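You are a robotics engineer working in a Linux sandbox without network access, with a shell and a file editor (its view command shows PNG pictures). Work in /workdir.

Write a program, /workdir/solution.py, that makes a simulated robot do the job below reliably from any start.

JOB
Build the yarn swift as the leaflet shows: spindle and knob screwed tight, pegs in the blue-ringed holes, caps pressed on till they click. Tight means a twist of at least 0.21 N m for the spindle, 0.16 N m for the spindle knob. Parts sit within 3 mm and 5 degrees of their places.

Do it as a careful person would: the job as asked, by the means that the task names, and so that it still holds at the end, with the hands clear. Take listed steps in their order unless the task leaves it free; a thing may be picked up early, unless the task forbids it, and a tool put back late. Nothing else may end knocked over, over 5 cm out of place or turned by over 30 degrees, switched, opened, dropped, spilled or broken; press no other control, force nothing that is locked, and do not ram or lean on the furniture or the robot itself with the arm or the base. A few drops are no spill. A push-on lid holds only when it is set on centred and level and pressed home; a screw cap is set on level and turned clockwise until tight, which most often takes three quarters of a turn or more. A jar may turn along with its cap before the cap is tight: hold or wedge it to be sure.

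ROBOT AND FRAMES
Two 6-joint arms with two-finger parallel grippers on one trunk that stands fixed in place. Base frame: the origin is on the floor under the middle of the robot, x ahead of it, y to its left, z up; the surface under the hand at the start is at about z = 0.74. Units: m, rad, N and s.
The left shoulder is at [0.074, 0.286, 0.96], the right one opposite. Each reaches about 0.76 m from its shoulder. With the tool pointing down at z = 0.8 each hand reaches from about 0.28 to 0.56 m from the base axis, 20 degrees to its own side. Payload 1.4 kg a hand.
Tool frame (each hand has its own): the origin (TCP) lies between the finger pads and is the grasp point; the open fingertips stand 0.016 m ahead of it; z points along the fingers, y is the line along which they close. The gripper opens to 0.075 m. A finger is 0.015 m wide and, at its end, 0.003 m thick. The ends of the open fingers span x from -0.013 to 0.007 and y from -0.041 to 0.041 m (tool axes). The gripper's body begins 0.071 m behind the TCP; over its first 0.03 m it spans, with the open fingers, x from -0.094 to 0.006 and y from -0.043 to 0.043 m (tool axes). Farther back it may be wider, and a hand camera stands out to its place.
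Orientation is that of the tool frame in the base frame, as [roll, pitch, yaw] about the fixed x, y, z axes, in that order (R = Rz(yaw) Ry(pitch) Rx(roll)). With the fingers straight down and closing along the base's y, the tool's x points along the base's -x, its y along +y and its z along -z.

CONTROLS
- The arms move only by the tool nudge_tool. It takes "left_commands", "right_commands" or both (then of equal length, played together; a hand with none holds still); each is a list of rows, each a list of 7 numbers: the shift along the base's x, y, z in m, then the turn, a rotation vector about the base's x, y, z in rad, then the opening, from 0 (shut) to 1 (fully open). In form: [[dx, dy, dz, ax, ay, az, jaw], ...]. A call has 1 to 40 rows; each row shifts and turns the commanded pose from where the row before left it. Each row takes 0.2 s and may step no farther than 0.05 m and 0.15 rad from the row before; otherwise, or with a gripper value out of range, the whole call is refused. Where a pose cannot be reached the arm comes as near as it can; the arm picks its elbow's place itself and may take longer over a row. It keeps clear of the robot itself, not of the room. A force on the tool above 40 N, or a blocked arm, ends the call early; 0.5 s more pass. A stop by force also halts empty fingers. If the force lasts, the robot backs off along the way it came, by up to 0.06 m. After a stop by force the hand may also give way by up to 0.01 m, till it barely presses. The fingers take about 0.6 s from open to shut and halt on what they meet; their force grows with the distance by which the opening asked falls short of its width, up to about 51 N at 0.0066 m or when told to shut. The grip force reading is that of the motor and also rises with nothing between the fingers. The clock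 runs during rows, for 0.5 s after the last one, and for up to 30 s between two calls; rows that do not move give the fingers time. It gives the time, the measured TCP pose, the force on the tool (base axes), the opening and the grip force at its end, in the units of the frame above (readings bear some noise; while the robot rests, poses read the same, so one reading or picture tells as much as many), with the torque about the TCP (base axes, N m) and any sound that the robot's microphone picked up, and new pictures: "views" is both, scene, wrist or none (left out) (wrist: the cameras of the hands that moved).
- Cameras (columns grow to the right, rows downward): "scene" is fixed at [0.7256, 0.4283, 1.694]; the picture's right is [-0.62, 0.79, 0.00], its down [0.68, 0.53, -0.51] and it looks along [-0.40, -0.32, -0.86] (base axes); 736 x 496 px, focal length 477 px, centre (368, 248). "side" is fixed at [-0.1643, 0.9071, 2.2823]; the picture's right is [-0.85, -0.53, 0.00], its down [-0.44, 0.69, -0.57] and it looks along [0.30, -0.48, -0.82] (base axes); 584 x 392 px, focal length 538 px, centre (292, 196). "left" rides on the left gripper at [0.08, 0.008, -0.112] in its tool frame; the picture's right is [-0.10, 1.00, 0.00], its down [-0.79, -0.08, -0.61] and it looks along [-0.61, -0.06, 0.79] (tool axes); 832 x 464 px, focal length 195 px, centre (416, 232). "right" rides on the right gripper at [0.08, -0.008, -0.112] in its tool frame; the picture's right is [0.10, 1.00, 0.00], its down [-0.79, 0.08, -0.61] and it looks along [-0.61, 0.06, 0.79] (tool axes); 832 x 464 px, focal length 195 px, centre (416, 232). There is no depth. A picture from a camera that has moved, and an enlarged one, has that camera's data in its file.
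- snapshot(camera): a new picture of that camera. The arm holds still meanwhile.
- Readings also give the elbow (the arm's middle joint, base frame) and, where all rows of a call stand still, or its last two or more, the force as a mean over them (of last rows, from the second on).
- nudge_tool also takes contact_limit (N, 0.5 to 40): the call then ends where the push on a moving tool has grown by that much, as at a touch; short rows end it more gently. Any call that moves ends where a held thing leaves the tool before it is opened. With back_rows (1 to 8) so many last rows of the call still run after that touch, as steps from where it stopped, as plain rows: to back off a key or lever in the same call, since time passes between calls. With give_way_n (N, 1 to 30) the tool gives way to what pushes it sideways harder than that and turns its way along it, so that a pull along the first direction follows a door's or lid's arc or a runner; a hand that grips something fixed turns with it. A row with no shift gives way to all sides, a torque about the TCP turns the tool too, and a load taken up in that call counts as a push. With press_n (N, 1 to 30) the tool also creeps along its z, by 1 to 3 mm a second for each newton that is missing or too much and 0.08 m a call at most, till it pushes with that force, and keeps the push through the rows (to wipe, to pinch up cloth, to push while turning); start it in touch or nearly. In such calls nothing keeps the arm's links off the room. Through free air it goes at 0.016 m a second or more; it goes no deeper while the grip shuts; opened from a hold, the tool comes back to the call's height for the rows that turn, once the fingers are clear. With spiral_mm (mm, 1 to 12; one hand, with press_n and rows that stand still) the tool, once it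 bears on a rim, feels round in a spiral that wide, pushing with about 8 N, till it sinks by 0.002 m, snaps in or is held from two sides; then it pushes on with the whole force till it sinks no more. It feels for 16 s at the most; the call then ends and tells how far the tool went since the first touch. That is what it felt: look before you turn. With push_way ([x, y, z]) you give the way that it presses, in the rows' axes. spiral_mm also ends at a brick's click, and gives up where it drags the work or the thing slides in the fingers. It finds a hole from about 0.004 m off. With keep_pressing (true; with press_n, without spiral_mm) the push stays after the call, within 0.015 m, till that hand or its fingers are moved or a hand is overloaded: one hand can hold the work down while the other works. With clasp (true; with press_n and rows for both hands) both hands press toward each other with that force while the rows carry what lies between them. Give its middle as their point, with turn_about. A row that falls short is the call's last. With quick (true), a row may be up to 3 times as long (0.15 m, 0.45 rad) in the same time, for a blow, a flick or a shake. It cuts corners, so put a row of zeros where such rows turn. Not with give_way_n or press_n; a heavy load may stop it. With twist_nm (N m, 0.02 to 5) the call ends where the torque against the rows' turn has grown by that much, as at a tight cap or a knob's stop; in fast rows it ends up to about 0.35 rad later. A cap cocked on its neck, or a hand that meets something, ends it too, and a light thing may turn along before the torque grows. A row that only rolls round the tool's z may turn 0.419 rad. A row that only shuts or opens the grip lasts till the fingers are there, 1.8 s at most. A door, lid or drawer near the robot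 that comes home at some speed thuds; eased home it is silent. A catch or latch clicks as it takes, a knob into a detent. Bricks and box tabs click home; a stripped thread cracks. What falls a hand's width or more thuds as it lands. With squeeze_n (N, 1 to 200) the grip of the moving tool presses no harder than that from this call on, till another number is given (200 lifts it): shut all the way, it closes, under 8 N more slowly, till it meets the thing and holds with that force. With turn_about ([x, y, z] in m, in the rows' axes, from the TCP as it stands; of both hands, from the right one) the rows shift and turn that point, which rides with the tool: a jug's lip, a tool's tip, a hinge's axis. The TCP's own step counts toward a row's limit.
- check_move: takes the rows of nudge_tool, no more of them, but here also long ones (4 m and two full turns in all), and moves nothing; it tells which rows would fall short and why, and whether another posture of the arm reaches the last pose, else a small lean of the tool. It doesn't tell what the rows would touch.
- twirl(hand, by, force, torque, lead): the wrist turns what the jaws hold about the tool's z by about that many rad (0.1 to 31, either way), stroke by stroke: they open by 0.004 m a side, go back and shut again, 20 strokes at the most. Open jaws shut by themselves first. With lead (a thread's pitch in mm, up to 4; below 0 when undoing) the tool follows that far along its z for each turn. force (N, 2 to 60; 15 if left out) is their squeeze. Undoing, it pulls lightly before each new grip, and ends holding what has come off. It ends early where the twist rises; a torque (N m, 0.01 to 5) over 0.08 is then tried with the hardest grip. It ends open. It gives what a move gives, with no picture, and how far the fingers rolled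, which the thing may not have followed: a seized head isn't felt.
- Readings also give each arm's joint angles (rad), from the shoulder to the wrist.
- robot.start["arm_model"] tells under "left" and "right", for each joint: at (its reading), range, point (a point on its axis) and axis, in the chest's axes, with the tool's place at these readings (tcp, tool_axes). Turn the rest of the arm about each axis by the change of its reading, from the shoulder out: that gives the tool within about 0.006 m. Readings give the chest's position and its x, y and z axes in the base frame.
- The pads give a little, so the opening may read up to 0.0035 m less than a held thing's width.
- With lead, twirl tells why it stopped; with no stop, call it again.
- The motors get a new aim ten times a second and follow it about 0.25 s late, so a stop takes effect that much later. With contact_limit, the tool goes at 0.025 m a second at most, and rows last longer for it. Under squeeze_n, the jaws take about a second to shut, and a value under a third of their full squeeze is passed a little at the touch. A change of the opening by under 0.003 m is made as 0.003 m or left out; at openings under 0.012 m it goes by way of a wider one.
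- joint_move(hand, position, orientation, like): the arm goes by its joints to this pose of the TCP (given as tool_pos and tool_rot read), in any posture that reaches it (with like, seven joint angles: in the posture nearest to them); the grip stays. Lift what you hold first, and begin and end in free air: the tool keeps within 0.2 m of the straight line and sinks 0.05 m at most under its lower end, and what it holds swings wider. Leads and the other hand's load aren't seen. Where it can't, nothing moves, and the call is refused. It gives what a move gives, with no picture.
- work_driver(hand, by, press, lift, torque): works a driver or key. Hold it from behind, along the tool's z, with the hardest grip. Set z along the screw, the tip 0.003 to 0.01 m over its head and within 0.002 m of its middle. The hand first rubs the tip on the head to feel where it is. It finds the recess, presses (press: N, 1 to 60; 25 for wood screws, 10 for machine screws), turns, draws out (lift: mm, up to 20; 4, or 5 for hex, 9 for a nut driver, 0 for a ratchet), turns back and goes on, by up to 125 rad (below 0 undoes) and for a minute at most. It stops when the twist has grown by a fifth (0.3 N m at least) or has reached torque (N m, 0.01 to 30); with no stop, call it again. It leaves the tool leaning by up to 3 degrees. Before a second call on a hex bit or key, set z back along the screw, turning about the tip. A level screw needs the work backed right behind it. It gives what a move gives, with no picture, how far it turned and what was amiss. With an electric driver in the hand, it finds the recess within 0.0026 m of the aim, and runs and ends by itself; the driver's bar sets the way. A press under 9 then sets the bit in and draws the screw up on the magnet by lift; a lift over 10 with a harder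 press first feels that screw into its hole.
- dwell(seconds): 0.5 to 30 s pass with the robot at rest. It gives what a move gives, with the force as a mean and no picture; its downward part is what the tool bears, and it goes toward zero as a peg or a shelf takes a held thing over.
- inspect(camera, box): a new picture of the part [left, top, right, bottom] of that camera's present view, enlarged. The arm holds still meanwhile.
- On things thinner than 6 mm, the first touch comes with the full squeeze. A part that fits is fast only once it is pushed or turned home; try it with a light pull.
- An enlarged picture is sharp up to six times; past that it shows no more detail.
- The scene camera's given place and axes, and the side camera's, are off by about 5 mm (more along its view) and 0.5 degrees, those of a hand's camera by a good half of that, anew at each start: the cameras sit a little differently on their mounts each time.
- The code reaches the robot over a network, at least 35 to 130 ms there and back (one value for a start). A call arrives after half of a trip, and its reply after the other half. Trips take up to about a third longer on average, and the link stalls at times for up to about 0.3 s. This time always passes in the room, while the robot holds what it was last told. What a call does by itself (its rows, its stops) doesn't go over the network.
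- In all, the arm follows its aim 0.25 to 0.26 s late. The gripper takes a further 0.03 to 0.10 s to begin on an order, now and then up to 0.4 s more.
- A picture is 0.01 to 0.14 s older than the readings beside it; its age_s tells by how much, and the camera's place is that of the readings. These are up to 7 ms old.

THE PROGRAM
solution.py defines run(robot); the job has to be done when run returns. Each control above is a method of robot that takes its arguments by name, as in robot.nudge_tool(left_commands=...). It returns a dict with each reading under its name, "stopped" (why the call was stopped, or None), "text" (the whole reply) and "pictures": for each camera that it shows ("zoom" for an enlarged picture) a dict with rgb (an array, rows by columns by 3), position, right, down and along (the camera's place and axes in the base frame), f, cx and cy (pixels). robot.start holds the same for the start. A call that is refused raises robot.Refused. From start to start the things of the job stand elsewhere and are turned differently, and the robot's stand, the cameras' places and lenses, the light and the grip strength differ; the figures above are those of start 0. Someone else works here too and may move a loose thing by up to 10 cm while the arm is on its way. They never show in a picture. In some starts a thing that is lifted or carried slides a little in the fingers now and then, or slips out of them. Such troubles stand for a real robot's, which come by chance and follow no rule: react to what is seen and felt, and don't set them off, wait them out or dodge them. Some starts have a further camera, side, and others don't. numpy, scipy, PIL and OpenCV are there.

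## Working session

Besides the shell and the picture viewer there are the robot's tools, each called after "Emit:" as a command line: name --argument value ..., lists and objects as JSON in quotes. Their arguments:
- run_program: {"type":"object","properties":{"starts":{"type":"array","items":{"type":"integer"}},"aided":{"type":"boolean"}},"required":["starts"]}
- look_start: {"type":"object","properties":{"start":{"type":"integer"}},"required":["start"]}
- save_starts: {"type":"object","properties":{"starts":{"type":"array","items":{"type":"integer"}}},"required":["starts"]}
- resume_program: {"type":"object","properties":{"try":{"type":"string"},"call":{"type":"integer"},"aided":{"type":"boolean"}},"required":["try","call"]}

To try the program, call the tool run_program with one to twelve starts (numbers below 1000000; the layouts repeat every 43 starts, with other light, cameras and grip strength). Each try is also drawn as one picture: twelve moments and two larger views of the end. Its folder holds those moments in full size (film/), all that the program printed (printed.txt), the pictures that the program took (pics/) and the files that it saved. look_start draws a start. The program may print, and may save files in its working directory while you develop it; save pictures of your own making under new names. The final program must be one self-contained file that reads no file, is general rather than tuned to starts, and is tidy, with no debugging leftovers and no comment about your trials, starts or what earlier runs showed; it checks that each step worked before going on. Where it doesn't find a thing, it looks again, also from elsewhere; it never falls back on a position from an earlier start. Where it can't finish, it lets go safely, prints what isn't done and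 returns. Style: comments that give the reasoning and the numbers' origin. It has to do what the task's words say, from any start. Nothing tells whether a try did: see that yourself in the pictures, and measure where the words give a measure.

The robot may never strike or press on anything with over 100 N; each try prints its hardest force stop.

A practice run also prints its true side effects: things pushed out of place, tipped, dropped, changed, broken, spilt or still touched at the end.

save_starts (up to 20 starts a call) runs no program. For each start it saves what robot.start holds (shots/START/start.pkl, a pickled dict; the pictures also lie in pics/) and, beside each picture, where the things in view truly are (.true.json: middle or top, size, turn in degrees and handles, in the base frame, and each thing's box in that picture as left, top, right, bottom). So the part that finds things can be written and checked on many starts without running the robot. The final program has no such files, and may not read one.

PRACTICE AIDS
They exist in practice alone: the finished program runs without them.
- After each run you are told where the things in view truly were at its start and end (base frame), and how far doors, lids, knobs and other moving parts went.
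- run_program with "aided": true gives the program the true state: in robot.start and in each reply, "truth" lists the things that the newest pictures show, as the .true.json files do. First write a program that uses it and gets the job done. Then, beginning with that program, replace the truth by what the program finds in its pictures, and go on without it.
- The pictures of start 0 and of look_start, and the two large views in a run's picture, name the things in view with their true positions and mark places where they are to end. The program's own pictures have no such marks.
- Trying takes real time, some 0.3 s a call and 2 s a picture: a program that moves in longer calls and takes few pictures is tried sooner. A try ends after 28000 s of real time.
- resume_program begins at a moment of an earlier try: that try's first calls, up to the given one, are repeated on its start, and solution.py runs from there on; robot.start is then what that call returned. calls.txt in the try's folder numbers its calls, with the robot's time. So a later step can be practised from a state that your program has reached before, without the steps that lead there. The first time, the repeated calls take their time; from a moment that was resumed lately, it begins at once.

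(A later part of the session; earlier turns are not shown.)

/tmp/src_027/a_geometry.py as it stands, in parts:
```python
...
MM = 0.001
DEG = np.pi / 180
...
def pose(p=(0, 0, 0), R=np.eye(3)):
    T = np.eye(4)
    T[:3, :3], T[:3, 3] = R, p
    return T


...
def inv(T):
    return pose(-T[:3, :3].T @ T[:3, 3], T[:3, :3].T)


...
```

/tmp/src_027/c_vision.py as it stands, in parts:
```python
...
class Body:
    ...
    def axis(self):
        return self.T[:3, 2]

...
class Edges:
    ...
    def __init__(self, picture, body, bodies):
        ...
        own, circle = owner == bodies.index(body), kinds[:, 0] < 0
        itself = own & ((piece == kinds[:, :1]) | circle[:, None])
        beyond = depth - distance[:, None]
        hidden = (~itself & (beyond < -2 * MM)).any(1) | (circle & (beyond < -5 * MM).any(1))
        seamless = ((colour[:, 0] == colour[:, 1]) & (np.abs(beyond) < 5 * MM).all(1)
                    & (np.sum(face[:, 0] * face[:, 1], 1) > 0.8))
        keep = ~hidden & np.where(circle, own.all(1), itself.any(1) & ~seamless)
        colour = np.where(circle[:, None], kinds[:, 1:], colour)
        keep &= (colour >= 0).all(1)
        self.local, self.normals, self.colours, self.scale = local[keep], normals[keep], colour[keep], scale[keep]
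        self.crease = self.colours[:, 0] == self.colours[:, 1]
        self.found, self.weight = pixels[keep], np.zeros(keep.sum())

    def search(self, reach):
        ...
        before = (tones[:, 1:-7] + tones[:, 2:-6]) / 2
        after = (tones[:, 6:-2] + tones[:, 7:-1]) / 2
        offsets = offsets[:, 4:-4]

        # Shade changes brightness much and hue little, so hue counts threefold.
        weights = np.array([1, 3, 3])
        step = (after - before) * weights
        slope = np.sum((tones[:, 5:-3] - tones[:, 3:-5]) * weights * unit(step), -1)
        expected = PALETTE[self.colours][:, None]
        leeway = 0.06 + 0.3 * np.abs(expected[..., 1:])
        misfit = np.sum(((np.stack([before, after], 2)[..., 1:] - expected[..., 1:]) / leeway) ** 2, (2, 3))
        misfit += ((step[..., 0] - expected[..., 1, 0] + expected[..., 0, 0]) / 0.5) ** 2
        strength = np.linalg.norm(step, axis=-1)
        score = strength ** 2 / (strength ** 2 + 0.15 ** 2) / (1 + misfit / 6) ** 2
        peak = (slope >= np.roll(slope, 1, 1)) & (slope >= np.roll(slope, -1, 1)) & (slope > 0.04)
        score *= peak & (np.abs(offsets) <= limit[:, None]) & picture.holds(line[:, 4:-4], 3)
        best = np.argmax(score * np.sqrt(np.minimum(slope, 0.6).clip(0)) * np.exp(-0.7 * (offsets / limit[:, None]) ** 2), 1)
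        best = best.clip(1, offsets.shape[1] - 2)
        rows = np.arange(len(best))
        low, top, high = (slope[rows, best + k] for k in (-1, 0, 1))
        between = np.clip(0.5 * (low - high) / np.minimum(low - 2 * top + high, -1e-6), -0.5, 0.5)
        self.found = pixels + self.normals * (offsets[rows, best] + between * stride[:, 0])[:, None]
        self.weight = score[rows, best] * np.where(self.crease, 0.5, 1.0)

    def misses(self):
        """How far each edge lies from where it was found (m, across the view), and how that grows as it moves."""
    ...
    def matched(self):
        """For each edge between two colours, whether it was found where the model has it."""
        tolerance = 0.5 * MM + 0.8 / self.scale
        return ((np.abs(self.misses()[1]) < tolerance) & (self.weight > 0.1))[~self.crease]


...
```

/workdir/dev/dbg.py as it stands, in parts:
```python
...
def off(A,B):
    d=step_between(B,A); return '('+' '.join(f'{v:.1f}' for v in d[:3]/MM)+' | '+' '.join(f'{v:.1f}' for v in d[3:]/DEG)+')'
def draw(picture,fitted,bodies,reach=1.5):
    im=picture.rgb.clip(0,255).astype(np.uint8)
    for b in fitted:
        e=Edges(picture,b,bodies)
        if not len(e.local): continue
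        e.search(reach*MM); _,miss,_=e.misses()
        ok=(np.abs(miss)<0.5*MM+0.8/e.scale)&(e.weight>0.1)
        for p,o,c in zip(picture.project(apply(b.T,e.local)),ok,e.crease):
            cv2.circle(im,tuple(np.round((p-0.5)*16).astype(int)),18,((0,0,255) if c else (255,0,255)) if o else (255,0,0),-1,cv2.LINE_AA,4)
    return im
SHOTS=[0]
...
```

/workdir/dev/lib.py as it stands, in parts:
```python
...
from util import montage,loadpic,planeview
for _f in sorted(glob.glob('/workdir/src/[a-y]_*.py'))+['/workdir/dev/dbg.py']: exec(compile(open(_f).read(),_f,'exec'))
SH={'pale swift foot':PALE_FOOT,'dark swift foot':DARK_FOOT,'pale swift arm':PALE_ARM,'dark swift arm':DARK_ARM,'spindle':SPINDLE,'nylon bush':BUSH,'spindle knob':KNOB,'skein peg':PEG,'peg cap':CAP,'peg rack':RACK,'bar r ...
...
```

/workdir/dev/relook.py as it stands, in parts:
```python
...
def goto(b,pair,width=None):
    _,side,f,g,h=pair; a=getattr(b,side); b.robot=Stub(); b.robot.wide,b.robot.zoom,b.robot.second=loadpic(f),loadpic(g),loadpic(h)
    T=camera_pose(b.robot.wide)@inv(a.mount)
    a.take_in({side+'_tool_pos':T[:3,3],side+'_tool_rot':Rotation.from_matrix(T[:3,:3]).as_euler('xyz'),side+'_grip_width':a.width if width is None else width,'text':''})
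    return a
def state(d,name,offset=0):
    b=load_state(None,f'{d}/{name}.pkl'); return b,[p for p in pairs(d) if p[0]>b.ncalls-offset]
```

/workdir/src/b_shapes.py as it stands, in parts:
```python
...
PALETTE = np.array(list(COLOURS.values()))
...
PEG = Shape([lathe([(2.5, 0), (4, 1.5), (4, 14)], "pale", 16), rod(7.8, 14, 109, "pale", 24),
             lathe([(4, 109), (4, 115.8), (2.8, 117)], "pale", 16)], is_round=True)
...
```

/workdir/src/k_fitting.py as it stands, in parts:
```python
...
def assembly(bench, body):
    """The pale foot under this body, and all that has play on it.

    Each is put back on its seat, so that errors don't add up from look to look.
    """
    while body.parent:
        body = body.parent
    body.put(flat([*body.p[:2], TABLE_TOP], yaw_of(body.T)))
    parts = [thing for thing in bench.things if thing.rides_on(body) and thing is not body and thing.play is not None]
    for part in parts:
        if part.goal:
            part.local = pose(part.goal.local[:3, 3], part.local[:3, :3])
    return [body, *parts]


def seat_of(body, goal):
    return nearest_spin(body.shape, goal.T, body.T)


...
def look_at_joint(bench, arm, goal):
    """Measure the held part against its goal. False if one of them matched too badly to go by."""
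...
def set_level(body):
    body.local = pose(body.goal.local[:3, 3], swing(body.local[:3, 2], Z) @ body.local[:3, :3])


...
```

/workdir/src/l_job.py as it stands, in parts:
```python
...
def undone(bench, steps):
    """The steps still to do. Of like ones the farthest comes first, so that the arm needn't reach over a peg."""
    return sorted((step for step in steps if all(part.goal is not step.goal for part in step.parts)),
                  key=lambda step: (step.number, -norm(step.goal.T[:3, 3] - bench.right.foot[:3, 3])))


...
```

View /tmp/m.png

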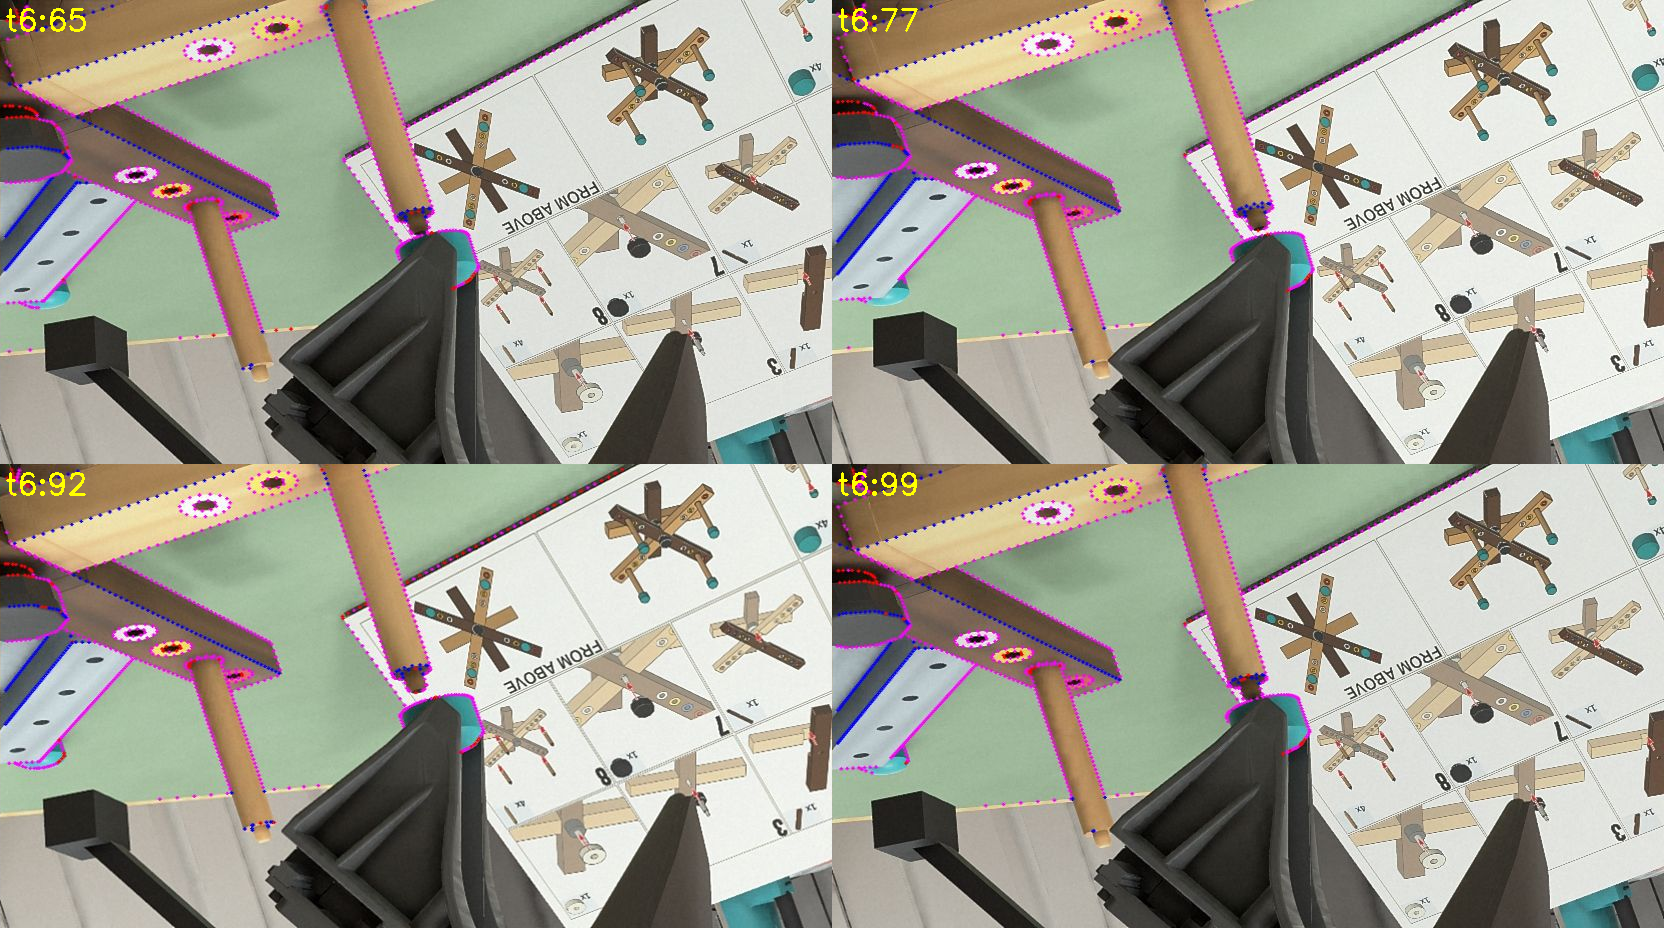

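```bash
cd /workdir; rm -rf /tmp/src_031; cp -r src /tmp/src_031; python - <<'E'
import re
def sub(f,a,b):
    s=open(f).read(); assert s.count(a)==1,(f,a,s.count(a)); open(f,'w').write(s.replace(a,b))
f='src/c_vision.py'
sub(f,"""        keep &= (colour >= 0).all(1)
""","""        # Small parts are often seen against the room or an arm, whose colours are unknown.
        keep &= (colour >= 0).all(1) | body.shape.is_round
""")
sub(f,"self.crease = self.colours[:, 0] == self.colours[:, 1]","self.unsure = (self.colours[:, 0] == self.colours[:, 1]) | (self.colours < 0).any(1)")
sub(f,"""        expected = PALETTE[self.colours][:, None]
        leeway = 0.06 + 0.3 * np.abs(expected[..., 1:])
        misfit = np.sum(((np.stack([before, after], 2)[..., 1:] - expected[..., 1:]) / leeway) ** 2, (2, 3))
        misfit += ((step[..., 0] - expected[..., 1, 0] + expected[..., 0, 0]) / 0.5) ** 2
""","""        expected, known = PALETTE[self.colours][:, None], (self.colours >= 0)[:, None]
        leeway = 0.06 + 0.3 * np.abs(expected[..., 1:])
        misfit = np.sum(known[..., None] * ((np.stack([before, after], 2)[..., 1:] - expected[..., 1:]) / leeway) ** 2, (2, 3))
        misfit += known.all(2) * ((step[..., 0] - expected[..., 1, 0] + expected[..., 0, 0]) / 0.5) ** 2
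""")
sub(f,"np.where(self.crease, 0.5, 1.0)","np.where(self.unsure, 0.5, 1.0)")
sub(f,'''        """For each edge between two colours, whether it was found where the model has it."""
        tolerance = 0.5 * MM + 0.8 / self.scale
        return ((np.abs(self.misses()[1]) < tolerance) & (self.weight > 0.1))[~self.crease]
''','''        """For each edge that is sure to show, whether it was found where the model has it.

        A peg over pale wood has few of these, so its other edges count too where they are found.
        """
        found = (np.abs(self.misses()[1]) < 0.5 * MM + 0.8 / self.scale) & (self.weight > 0.1)
        return found[~self.unsure | (found & (self.body.shape is PEG))]
''')
sub('dev/dbg.py','e.crease','e.unsure')
f='src/k_fitting.py'
sub(f,"""            part.local = pose(part.goal.local[:3, 3], part.local[:3, :3])
""","""            part.local = pose(part.goal.local[:3, 3], part.local[:3, :3])
            if part.shape.is_round:
                set_level(part)
""")
E
cat > /tmp/t1.py <<'E'
exec(open('/workdir/dev/relook.py').read())
b,P=state('/workdir/runs/031_start6','hover757',547)
print(len(P),P[0][0],b.ncalls)
a=b.right; goal=undone(b,b.steps)[0].goal
SHOTS[0]=0
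for i,p in enumerate(P[:int(sys.argv[1])]):
    goto(b,p); t=time.time()
    name='scene' if np.array(Image.open(p[4])).shape[1]==736 else 'left'
    ok=look_at_joint(b,a,goal)
    print(name[0],ok,'miss',off(seat_of(a.held,goal),a.held.T) if 0 else ((inv(goal.T)@a.held.T)[:3,3]/MM),'tilt cap',a.held.axis[:2]/DEG,'peg',goal.target.axis[:2]/DEG,'cross',b.kit.pale_arm.axis[:2]/DEG,f'{time.time()-t:.1f}s')
E
mkdir -p /tmp/w; cd /tmp/w; rm -f *.jpg; OMP_NUM_THREADS=1 python /tmp/t1.py 22
```

```text
89 550 757
[1] cap 0.28/40 dark arm 0.52/129 peg 0.17/102 [2] cap 0.19/36 dark arm 0.51/129 peg 0.15/100 <l 0.03 [3] in hand (-0.2 2.9 0.0 | -1.1 -0.1 -0.2) l False miss [-273.78 -166.47  -47.46] tilt cap [12.67 -3.85] peg [ 0.59 -0.27] cross [ 0.59 -0.27] 1.4s
[4] cap 0.11/47 dark arm 0.58/130 peg 0.23/78 [5] cap 0.11/44 dark arm 0.58/130 peg 0.24/80 <l 0.02 [6] in hand (-0.5 0.7 0.6 | 0.0 0.0 -0.0) l False miss [-274.64 -165.02  -83.66] tilt cap [13.23 -4.27] peg [1.3  0.69] cross [1.3  0.69] 1.4s
[7] cap 0.13/30 dark arm 0.52/127 peg 0.18/101 [8] cap 0.10/29 dark arm 0.50/127 peg 0.16/101 <l 0.00 [9] in hand (-0.0 1.4 -0.0 | -0.2 0.0 -0.1) l False miss [-276.54 -166.76  -55.91] tilt cap [12.63 -4.36] peg [1.97 1.5 ] cross [1.97 1.5 ] 1.2s
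[10] cap 0.00/29 [11] cap 0.07/29 <l 0.54 (0.2 0.1 -0.0)> [12] in hand (0.0 1.4 0.2 | 0.2 0.0 -0.0) l False miss [  2.36   0.33 -24.78] tilt cap [10.73 11.49] peg [ 0.34 -2.85] cross [ 0.37 -0.17] 2.8s
[13] cap 0.03/29 [14] cap 0.00/15 <l 0.67 (-0.0 -0.2 0.0)> [15] in hand (-0.3 3.1 0.1 | 1.5 0.1 -0.0) l False miss [  1.72  -1.22 -32.56] tilt cap [10.31 11.27] peg [-0.18  0.5 ] cross [ 0.35 -0.33] 2.8s
[16] cap 0.06/17 [17] cap 0.00/17 <l 0.74 (-1.9 -2.6 -0.1)> [18] in hand (0.2 0.4 -3.3 | -0.8 -0.1 -0.1) l False miss [ -2.83   0.1  -50.42] tilt cap [10.26 10.33] peg [0.32 0.29] cross [0.68 0.68] 2.7s
cap 1.00/4 <l 0.73 (-1.5 -1.7 0.3)> [19] in hand (0.0 -0.5 -2.2 | -0.1 -0.0 0.0) l True miss [ 0.01 -0.18 19.38] tilt cap [9.83 9.65] peg [-0.15 -0.4 ] cross [-0.1  -0.22] 1.8s
[20] cap 0.08/107 pale arm 0.59/0 dark arm 0.43/82 peg 0.08/37 [21] cap 0.14/123 pale arm 0.57/0 dark arm 0.42/82 peg 0.11/38 <s 0.02 [22] in hand (0.4 -0.9 -0.6 | 0.1 0.0 -0.1) l False miss [-420.38 -225.46  -22.09] tilt cap [28.13 -0.99] peg [ 0.38 -0.3 ] cross [ 0.38 -0.3 ] 2.1s
[23] cap 0.04/50 pale arm 0.64/0 dark arm 0.51/72 peg 0.21/29 [24] cap 0.04/53 pale arm 0.65/0 dark arm 0.53/74 peg 0.26/34 <l 0.01 [25] in hand (0.0 -0.9 0.2 | -0.5 -0.0 -0.0) l False miss [-420.48 -225.26  -56.84] tilt cap [28.   -1.25] peg [0.77 0.17] cross [0.77 0.17] 1.3s
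[26] cap 0.05/142 dark arm 0.55/90 peg 0.14/42 [27] cap 0.06/143 dark arm 0.53/90 peg 0.15/41 <l 0.00 [28] in hand (-0.0 0.3 0.0 | 0.1 0.0 -0.0) l False miss [-420.18 -216.58  -29.45] tilt cap [28.39 -1.2 ] peg [1.11 0.12] cross [1.11 0.12] 1.8s
[29] cap 0.10/51 peg 0.49/133 [30] cap 0.11/53 peg 0.49/133 <l 0.00 [31] in hand (-0.1 0.3 0.2 | -1.7 -0.1 -0.2) s False miss [-181.62 -112.05   -4.72] tilt cap [26.55  8.65] peg [0.17 0.55] cross [-0.05 -0.34] 1.9s
[32] cap 0.12/52 peg 0.65/117 [33] cap 0.11/53 peg 0.65/118 <l 0.00 [34] in hand (-0.1 0.4 0.0 | -0.4 -0.0 0.1) s False miss [-185.78 -109.83  -14.05] tilt cap [25.3  7.5] peg [0.2  0.66] cross [-0.07 -0.34] 2.0s
[35] cap 0.11/47 [36] cap 0.11/47 <l 0.00 [37] in hand (-0.0 -0.1 -0.3 | 0.1 0.0 0.0) s False miss [-185.93 -109.2   -35.55] tilt cap [25.58  8.04] peg [0.26 0.  ] cross [ 1.35 -1.46] 2.0s
[38] cap 0.29/55 [39] cap 0.30/56 <l 0.00 [40] in hand (-0.1 1.8 0.0 | 0.1 0.0 0.0) s False miss [-180.64 -109.88   34.5 ] tilt cap [24.73  7.43] peg [-0.12 -0.27] cross [ 0.17 -0.47] 1.8s
[41] cap 0.00/171 [42] cap 0.01/178 <s 0.01 [43] in hand (0.4 -0.7 -0.4 | -0.2 -0.0 -0.0) l False miss [-365.09 -207.26  -22.16] tilt cap [38.29 -1.8 ] peg [ 0.53 -0.32] cross [ 0.53 -0.32] 2.1s
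[44] cap 0.00/229 [45] cap 0.00/231 <s 0.03 [46] in hand (-0.2 0.5 -0.1 | -0.4 -0.0 -0.1) l False miss [-369.46 -204.53  -55.67] tilt cap [37.94 -1.83] peg [1.33 1.15] cross [1.33 1.15] 2.3s
[47] cap 0.04/170 [48] cap 0.05/170 <l 0.00 [49] in hand (-0.0 1.0 -0.5 | -0.4 -0.0 -0.1) l False miss [-367.43 -203.18  -22.59] tilt cap [37.83 -1.86] peg [ 0.59 -0.3 ] cross [ 0.59 -0.3 ] 1.8s
[50] cap 0.10/48 peg 0.37/144 [51] cap 0.10/50 peg 0.36/143 <l 0.72 (0.3 -0.2 0.1)> [52] in hand (-0.2 0.1 0.1 | -0.4 -0.0 0.0) l False miss [-124.97  182.58    0.01] tilt cap [17.14 34.48] peg [1.2  0.31] cross [ 0.06 -0.14] 3.1s
[53] cap 0.08/39 peg 0.60/128 [54] cap 0.08/39 peg 0.61/128 <l 0.73 (-0.1 -0.5 0.2)> [55] in hand (-0.0 0.1 -1.2 | -1.6 -0.1 -0.0) l False miss [-123.09  176.54   -3.26] tilt cap [16.2  32.42] peg [-0.12 -0.28] cross [ 0.02 -0.36] 3.2s
[56] cap 0.10/31 [57] cap 0.07/27 <l 0.77 (-0.1 0.1 -0.3)> [58] in hand (0.7 0.6 1.0 | 1.5 0.1 0.1) l False miss [-122.25  178.59  -26.67] tilt cap [17.05 33.92] peg [-0.15  0.12] cross [-1.18  0.96] 3.2s
[59] cap 0.39/38 peg 0.54/24 [60] cap 0.41/39 peg 0.52/25 <l 0.69 (0.5 0.1 -0.3)> [61] in hand (-0.8 -0.3 -0.2 | -3.3 -0.2 -0.3) l True miss [-125.67  177.89   36.3 ] tilt cap [15.54 31.41] peg [0.62 0.17] cross [-0.07 -0.1 ] 3.5s
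[62] cap 0.12/129 [63] cap 0.17/149 <s 0.02 [64] in hand (-1.6 -0.4 2.1 | 1.6 0.2 0.1) l False miss [-330.32 -181.11  -43.79] tilt cap [35.48  7.59] peg [0.11 0.18] cross [ 0.25 -0.36] 2.5s
```

```bash
cd /tmp/w; rm -f *.jpg; sed -i "s/'hover757',547/'hover757',0/" /tmp/t1.py; OMP_NUM_THREADS=1 python /tmp/t1.py 24
```

```text
46 758 757
cap 0.95/21 <l 0.76 (-0.2 -3.0 0.5)> [1] in hand (0.1 0.2 -0.4 | 0.0 -0.0 0.2) l True miss [16.23  4.68 19.03] tilt cap [ 4.95 11.11] peg [0.21 0.06] cross [0.21 0.04] 1.3s
cap 0.90/21 <l 0.75 (-0.9 -0.9 0.4)> [2] in hand (0.3 0.3 -0.6 | -0.9 -0.1 0.1) l True miss [ 9.46 -2.83 10.67] tilt cap [5.84 5.9 ] peg [ 0.04 -0.14] cross [-0.08 -0.04] 1.3s
cap 0.92/24 <l 0.75 (-0.4 -0.5 0.2)> [3] in hand (0.1 0.0 -0.3 | 0.2 -0.0 0.2) l True miss [ 7.81 -2.43 12.55] tilt cap [4.78 4.79] peg [ 0.04 -0.1 ] cross [-0.09 -0.02] 1.3s
cap 0.80/25 <l 0.72 (0.6 0.6 -0.0)> [4] in hand (0.2 -0.2 0.5 | 0.5 0.0 0.2) l True miss [ 5.05 -0.58 13.25] tilt cap [3.87 3.71] peg [ 0.13 -0.04] cross [0.03 0.02] 1.4s
cap 0.88/40 <l 0.00 [5] in hand (0.2 0.2 -0.2 | -0.9 -0.1 0.1) s True miss [-0.85 -0.35  6.72] tilt cap [3.02 2.56] peg [1.25 1.71] cross [1.63 2.13] 0.5s
cap 0.88/25 <l 0.79 (0.2 -0.4 0.3)> [6] in hand (-0.2 0.2 0.1 | 0.1 0.0 0.1) l True miss [ 5.18 -2.98 14.41] tilt cap [2.48 2.67] peg [ 0.03 -0.16] cross [-0.1   0.04] 1.3s
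cap 0.93/28 <s 0.81 (-0.4 -0.2 0.0)> [7] in hand (0.6 0.0 -1.8 | 1.0 0.1 0.1) s True miss [-0.44  0.71 11.97] tilt cap [0.58 0.47] peg [0.3  0.22] cross [-0.36 -0.03] 1.2s
cap 0.90/29 <s 0.80 (0.4 0.8 0.2)> [8] in hand (0.4 -0.1 0.4 | -0.1 -0.0 0.1) s True miss [ 0.43  1.23 12.69] tilt cap [-1.08 -1.61] peg [0.26 0.15] cross [-0.25 -0.02] 1.2s
cap 0.90/30 <l 0.68 (1.0 1.1 0.5)> [9] in hand (0.3 0.1 0.9 | -0.6 -0.1 0.2) l True miss [ 2.8  -2.46 13.6 ] tilt cap [-0.5  -0.98] peg [-0.01 -0.15] cross [-0.11  0.07] 1.5s
cap 0.81/27 <s 0.79 (-0.1 0.1 -0.1)> [10] in hand (0.5 -0.0 -1.0 | 0.5 0.0 0.0) s True miss [-0.56 -0.94 12.  ] tilt cap [ 0.13 -0.08] peg [0.31 0.13] cross [-0.2  -0.09] 1.5s
cap 0.92/48 <s 0.75 (-0.3 -0.2 -0.2)> [11] in hand (0.4 0.1 -0.5 | -0.4 -0.0 0.3) s True miss [-6.06  1.33  1.33] tilt cap [-0.81 -2.03] peg [0.33 0.73] cross [1.44 2.41] 1.3s
cap 0.86/29 <s 0.81 (-0.0 0.4 -0.0)> [12] in hand (0.5 -0.0 0.6 | 0.4 0.0 0.1) s True miss [ 0.41 -0.17 15.91] tilt cap [-1.52 -2.63] peg [-0.07 -0.32] cross [-0.24 -0.06] 1.3s
cap 0.87/30 <s 0.83 (-0.0 1.0 0.1)> [13] in hand (0.9 0.1 -0.1 | -0.1 -0.0 0.0) s True miss [ 0.53 -0.05 13.89] tilt cap [-0.26 -0.44] peg [-0.11 -0.43] cross [-0.38  0.05] 1.3s
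cap 0.84/43 <s 0.81 (-0.6 0.1 -0.1)> [14] in hand (0.8 0.1 -0.4 | 0.0 -0.0 0.2) s True miss [-5.61  2.02  1.92] tilt cap [0.63 0.17] peg [-0.12 -0.09] cross [1.16 1.73] 1.3s
cap 0.87/31 <l 0.00 [15] in hand (0.3 0.1 -0.2 | 0.3 0.0 0.1) s True miss [-0.78 -0.3  16.32] tilt cap [-0.12 -0.32] peg [-0.62 -0.85] cross [ 0.03 -0.19] 0.5s
cap 0.90/31 <s 0.82 (0.4 0.7 0.1)> [16] in hand (0.5 0.0 0.6 | -0.4 -0.1 0.1) s True miss [ 2.03 -0.84 14.21] tilt cap [-0.28 -0.58] peg [-0.85 -1.12] cross [-0.33  0.06] 1.3s
cap 0.84/45 <s 0.76 (0.1 0.4 -0.1)> [17] in hand (0.6 -0.0 -0.1 | -0.2 -0.0 0.1) s True miss [-8.5   2.32  1.87] tilt cap [ 0.   -0.66] peg [0.34 0.48] cross [1.42 2.09] 1.3s
cap 0.90/29 <s 0.81 (-0.1 0.1 0.0)> [18] in hand (0.5 0.1 0.2 | 0.1 -0.0 0.2) s True miss [-1.53 -0.5  11.17] tilt cap [-0.59 -1.5 ] peg [ 0.01 -0.15] cross [-0.26 -0.01] 1.3s
cap 0.91/43 <s 0.82 (-0.1 0.4 -0.1)> [19] in hand (0.5 -0.1 -0.0 | 0.0 -0.0 0.2) s True miss [-7.04  2.66  8.13] tilt cap [ 0.53 -0.27] peg [1.26 2.23] cross [1.65 2.62] 1.3s
cap 0.83/30 <s 0.81 (0.2 0.6 0.2)> [20] in hand (0.4 0.2 -0.0 | 0.3 -0.0 0.1) s True miss [-1.02 -1.64 16.62] tilt cap [0.21 0.14] peg [-0.19 -0.33] cross [-0.32 -0.04] 1.3s
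cap 0.83/30 <s 0.13 [21] in hand (0.3 -0.1 -0.7 | 0.3 0.0 0.0) l True miss [-2.48 -1.76 14.75] tilt cap [-0.99 -0.85] peg [0.24 0.24] cross [ 0.08 -0.18] 0.6s
cap 0.93/29 <l 0.00 [22] in hand (0.4 0.1 0.2 | -0.5 -0.1 0.0) s True miss [-3.   -0.76 10.39] tilt cap [ 0.16 -0.09] peg [0.45 0.56] cross [-0.08 -0.14] 0.5s
cap 0.86/29 <s 0.82 (0.2 0.6 0.0)> [23] in hand (0.5 -0.1 0.9 | -0.0 -0.0 0.1) s True miss [ 0.2   0.46 11.43] tilt cap [-1.86 -2.63] peg [ 0.04 -0.05] cross [-0.19  0.  ] 1.3s
cap 0.90/30 <l 0.80 (0.3 0.7 -0.1)> [24] in hand (0.5 -0.0 0.1 | -0.0 -0.0 -0.1) l True miss [ 4.87 -1.36 17.11] tilt cap [-1.49 -1.4 ] peg [-0.05 -0.11] cross [-0.08  0.12] 1.4s
```

```bash
cd /tmp/w; cat > /tmp/v.py <<'E'
import sys,glob,numpy as np
from PIL import Image
ims=[np.array(Image.open(glob.glob(f'{sys.argv[1]}/s{int(n):03d}_*.jpg')[0])) for n in sys.argv[3].split(',')]
W=max(i.shape[1] for i in ims)
im=np.vstack([np.pad(i,((0,0),(0,W-i.shape[1]),(0,0))) for i in ims]); k=float(sys.argv[2]); Image.fromarray(im).resize((int(im.shape[1]*k),int(im.shape[0]*k)),Image.LANCZOS).save('/tmp/m.png')
E
python /tmp/v.py /tmp/w 0.8 1,4,9,10
```

```text
(no output)
```

View /tmp/m.png

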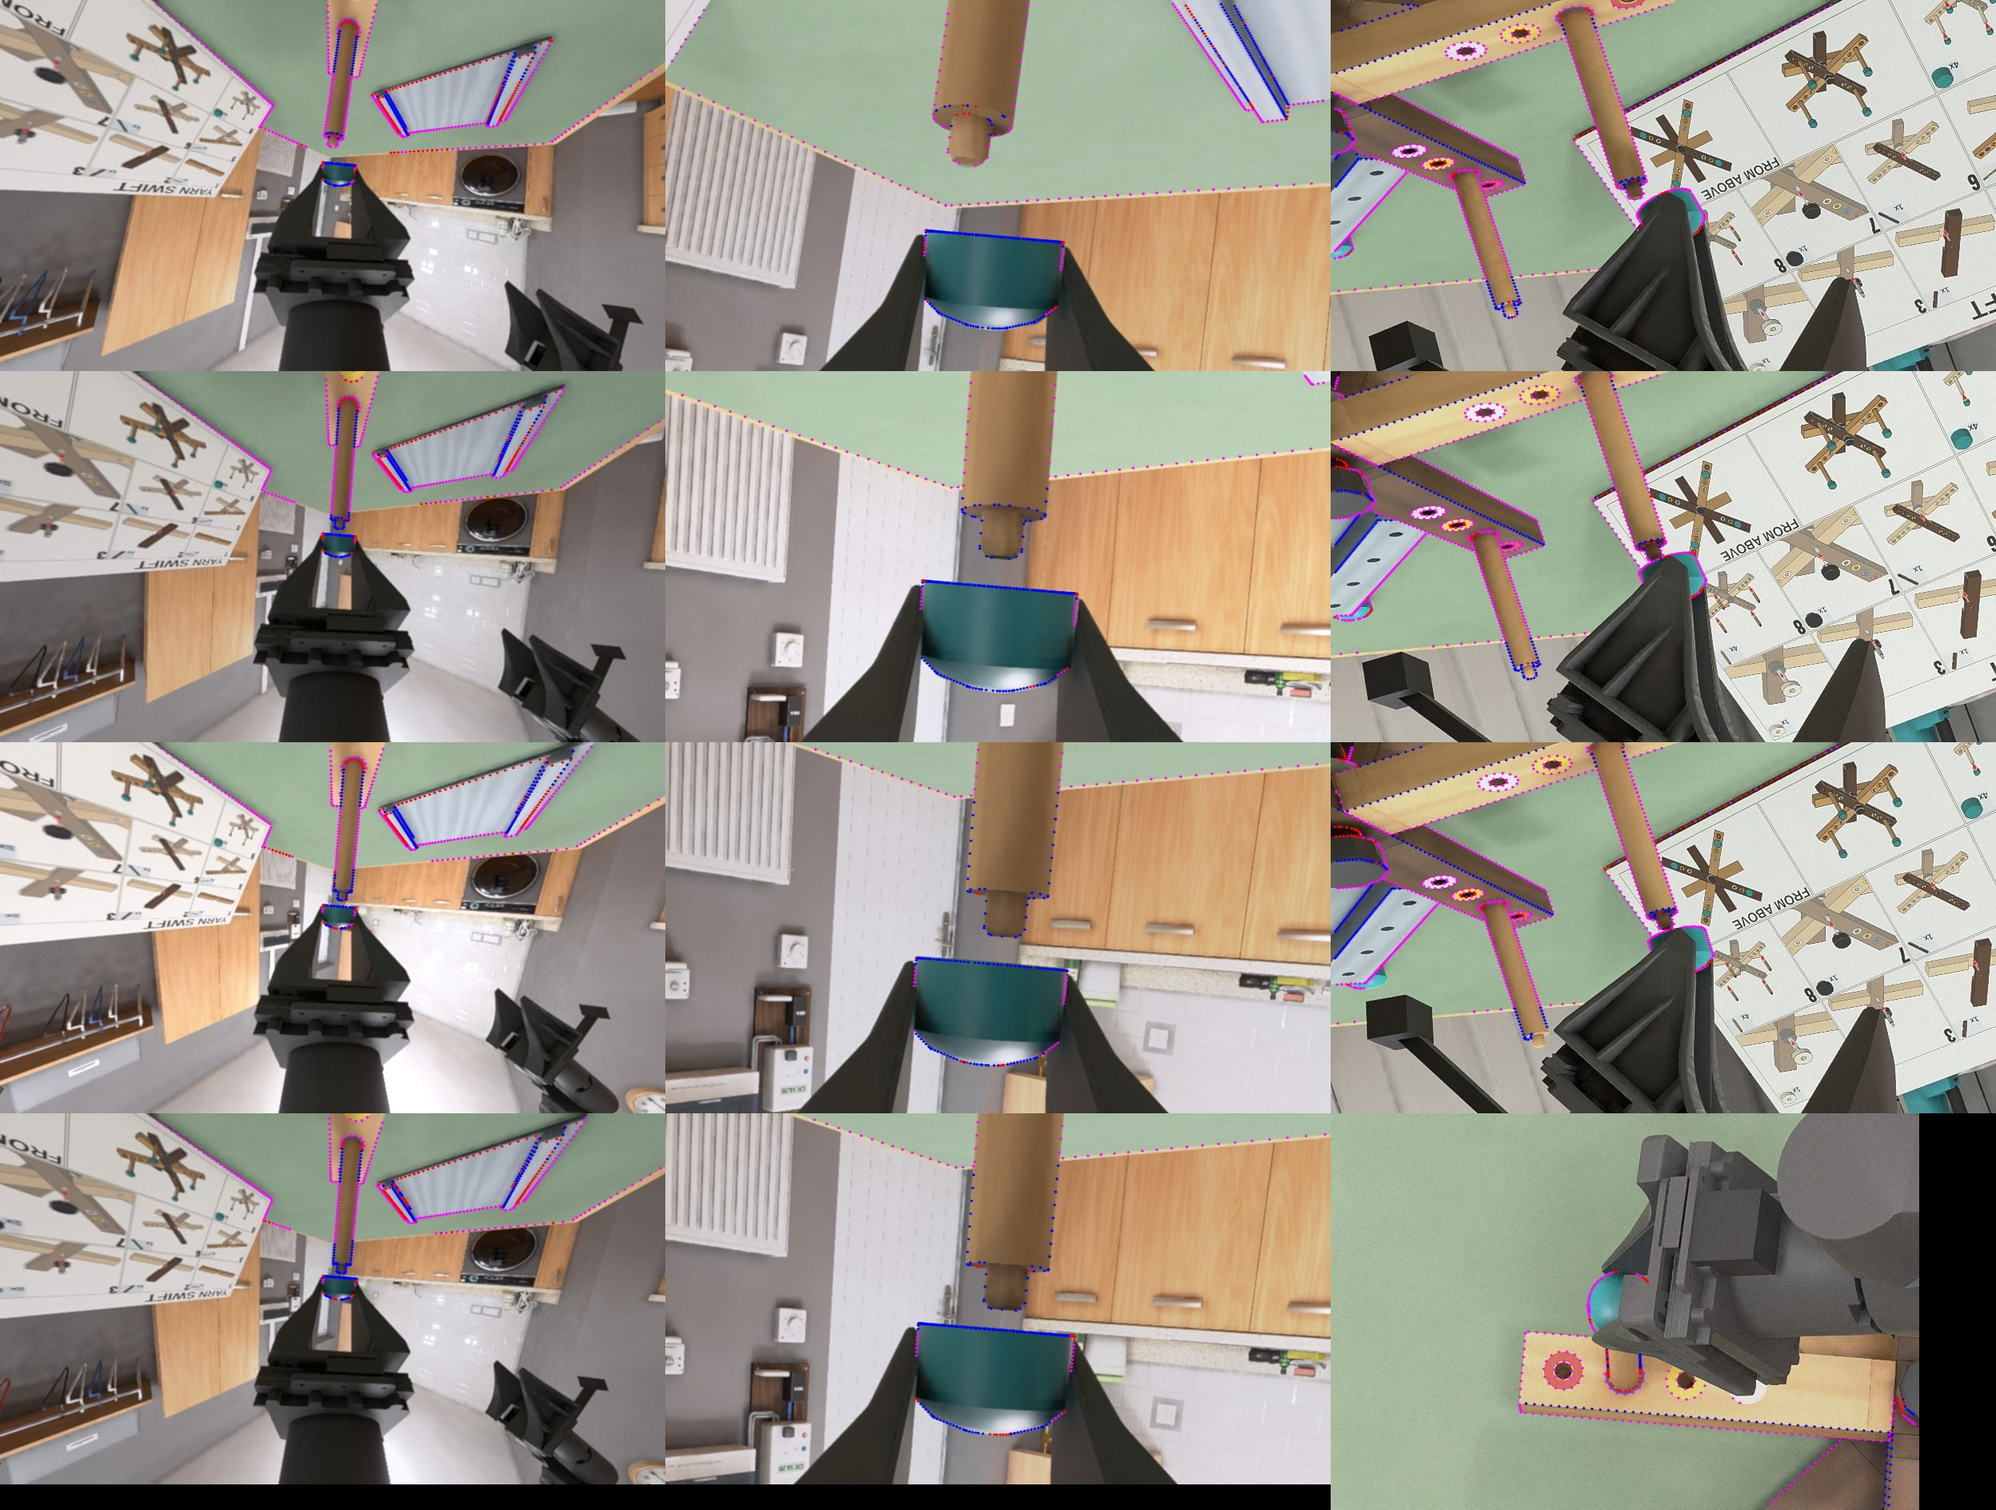

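```bash
cd /tmp/w; python - <<'E'
import glob,numpy as np
from PIL import Image
ims=[]
for n in (11,14,17,19):
    im=np.array(Image.open(glob.glob(f'/tmp/w/s{n:03d}_*.jpg')[0]))
    ims.append(np.hstack([im[:464,316:516][:300].repeat(1,0) if 0 else np.array(Image.fromarray(im[:280,340:510]).resize((282,464),Image.LANCZOS)),im[:464,832+250:832+600],np.array(Image.fromarray(im[130:400,1664+200:1664+470]).resize((464,464),Image.LANCZOS))]))
Image.fromarray(np.vstack([np.hstack(ims[:2]),np.hstack(ims[2:])])).save('/tmp/m.png')
E
```

```text
(no output)
```

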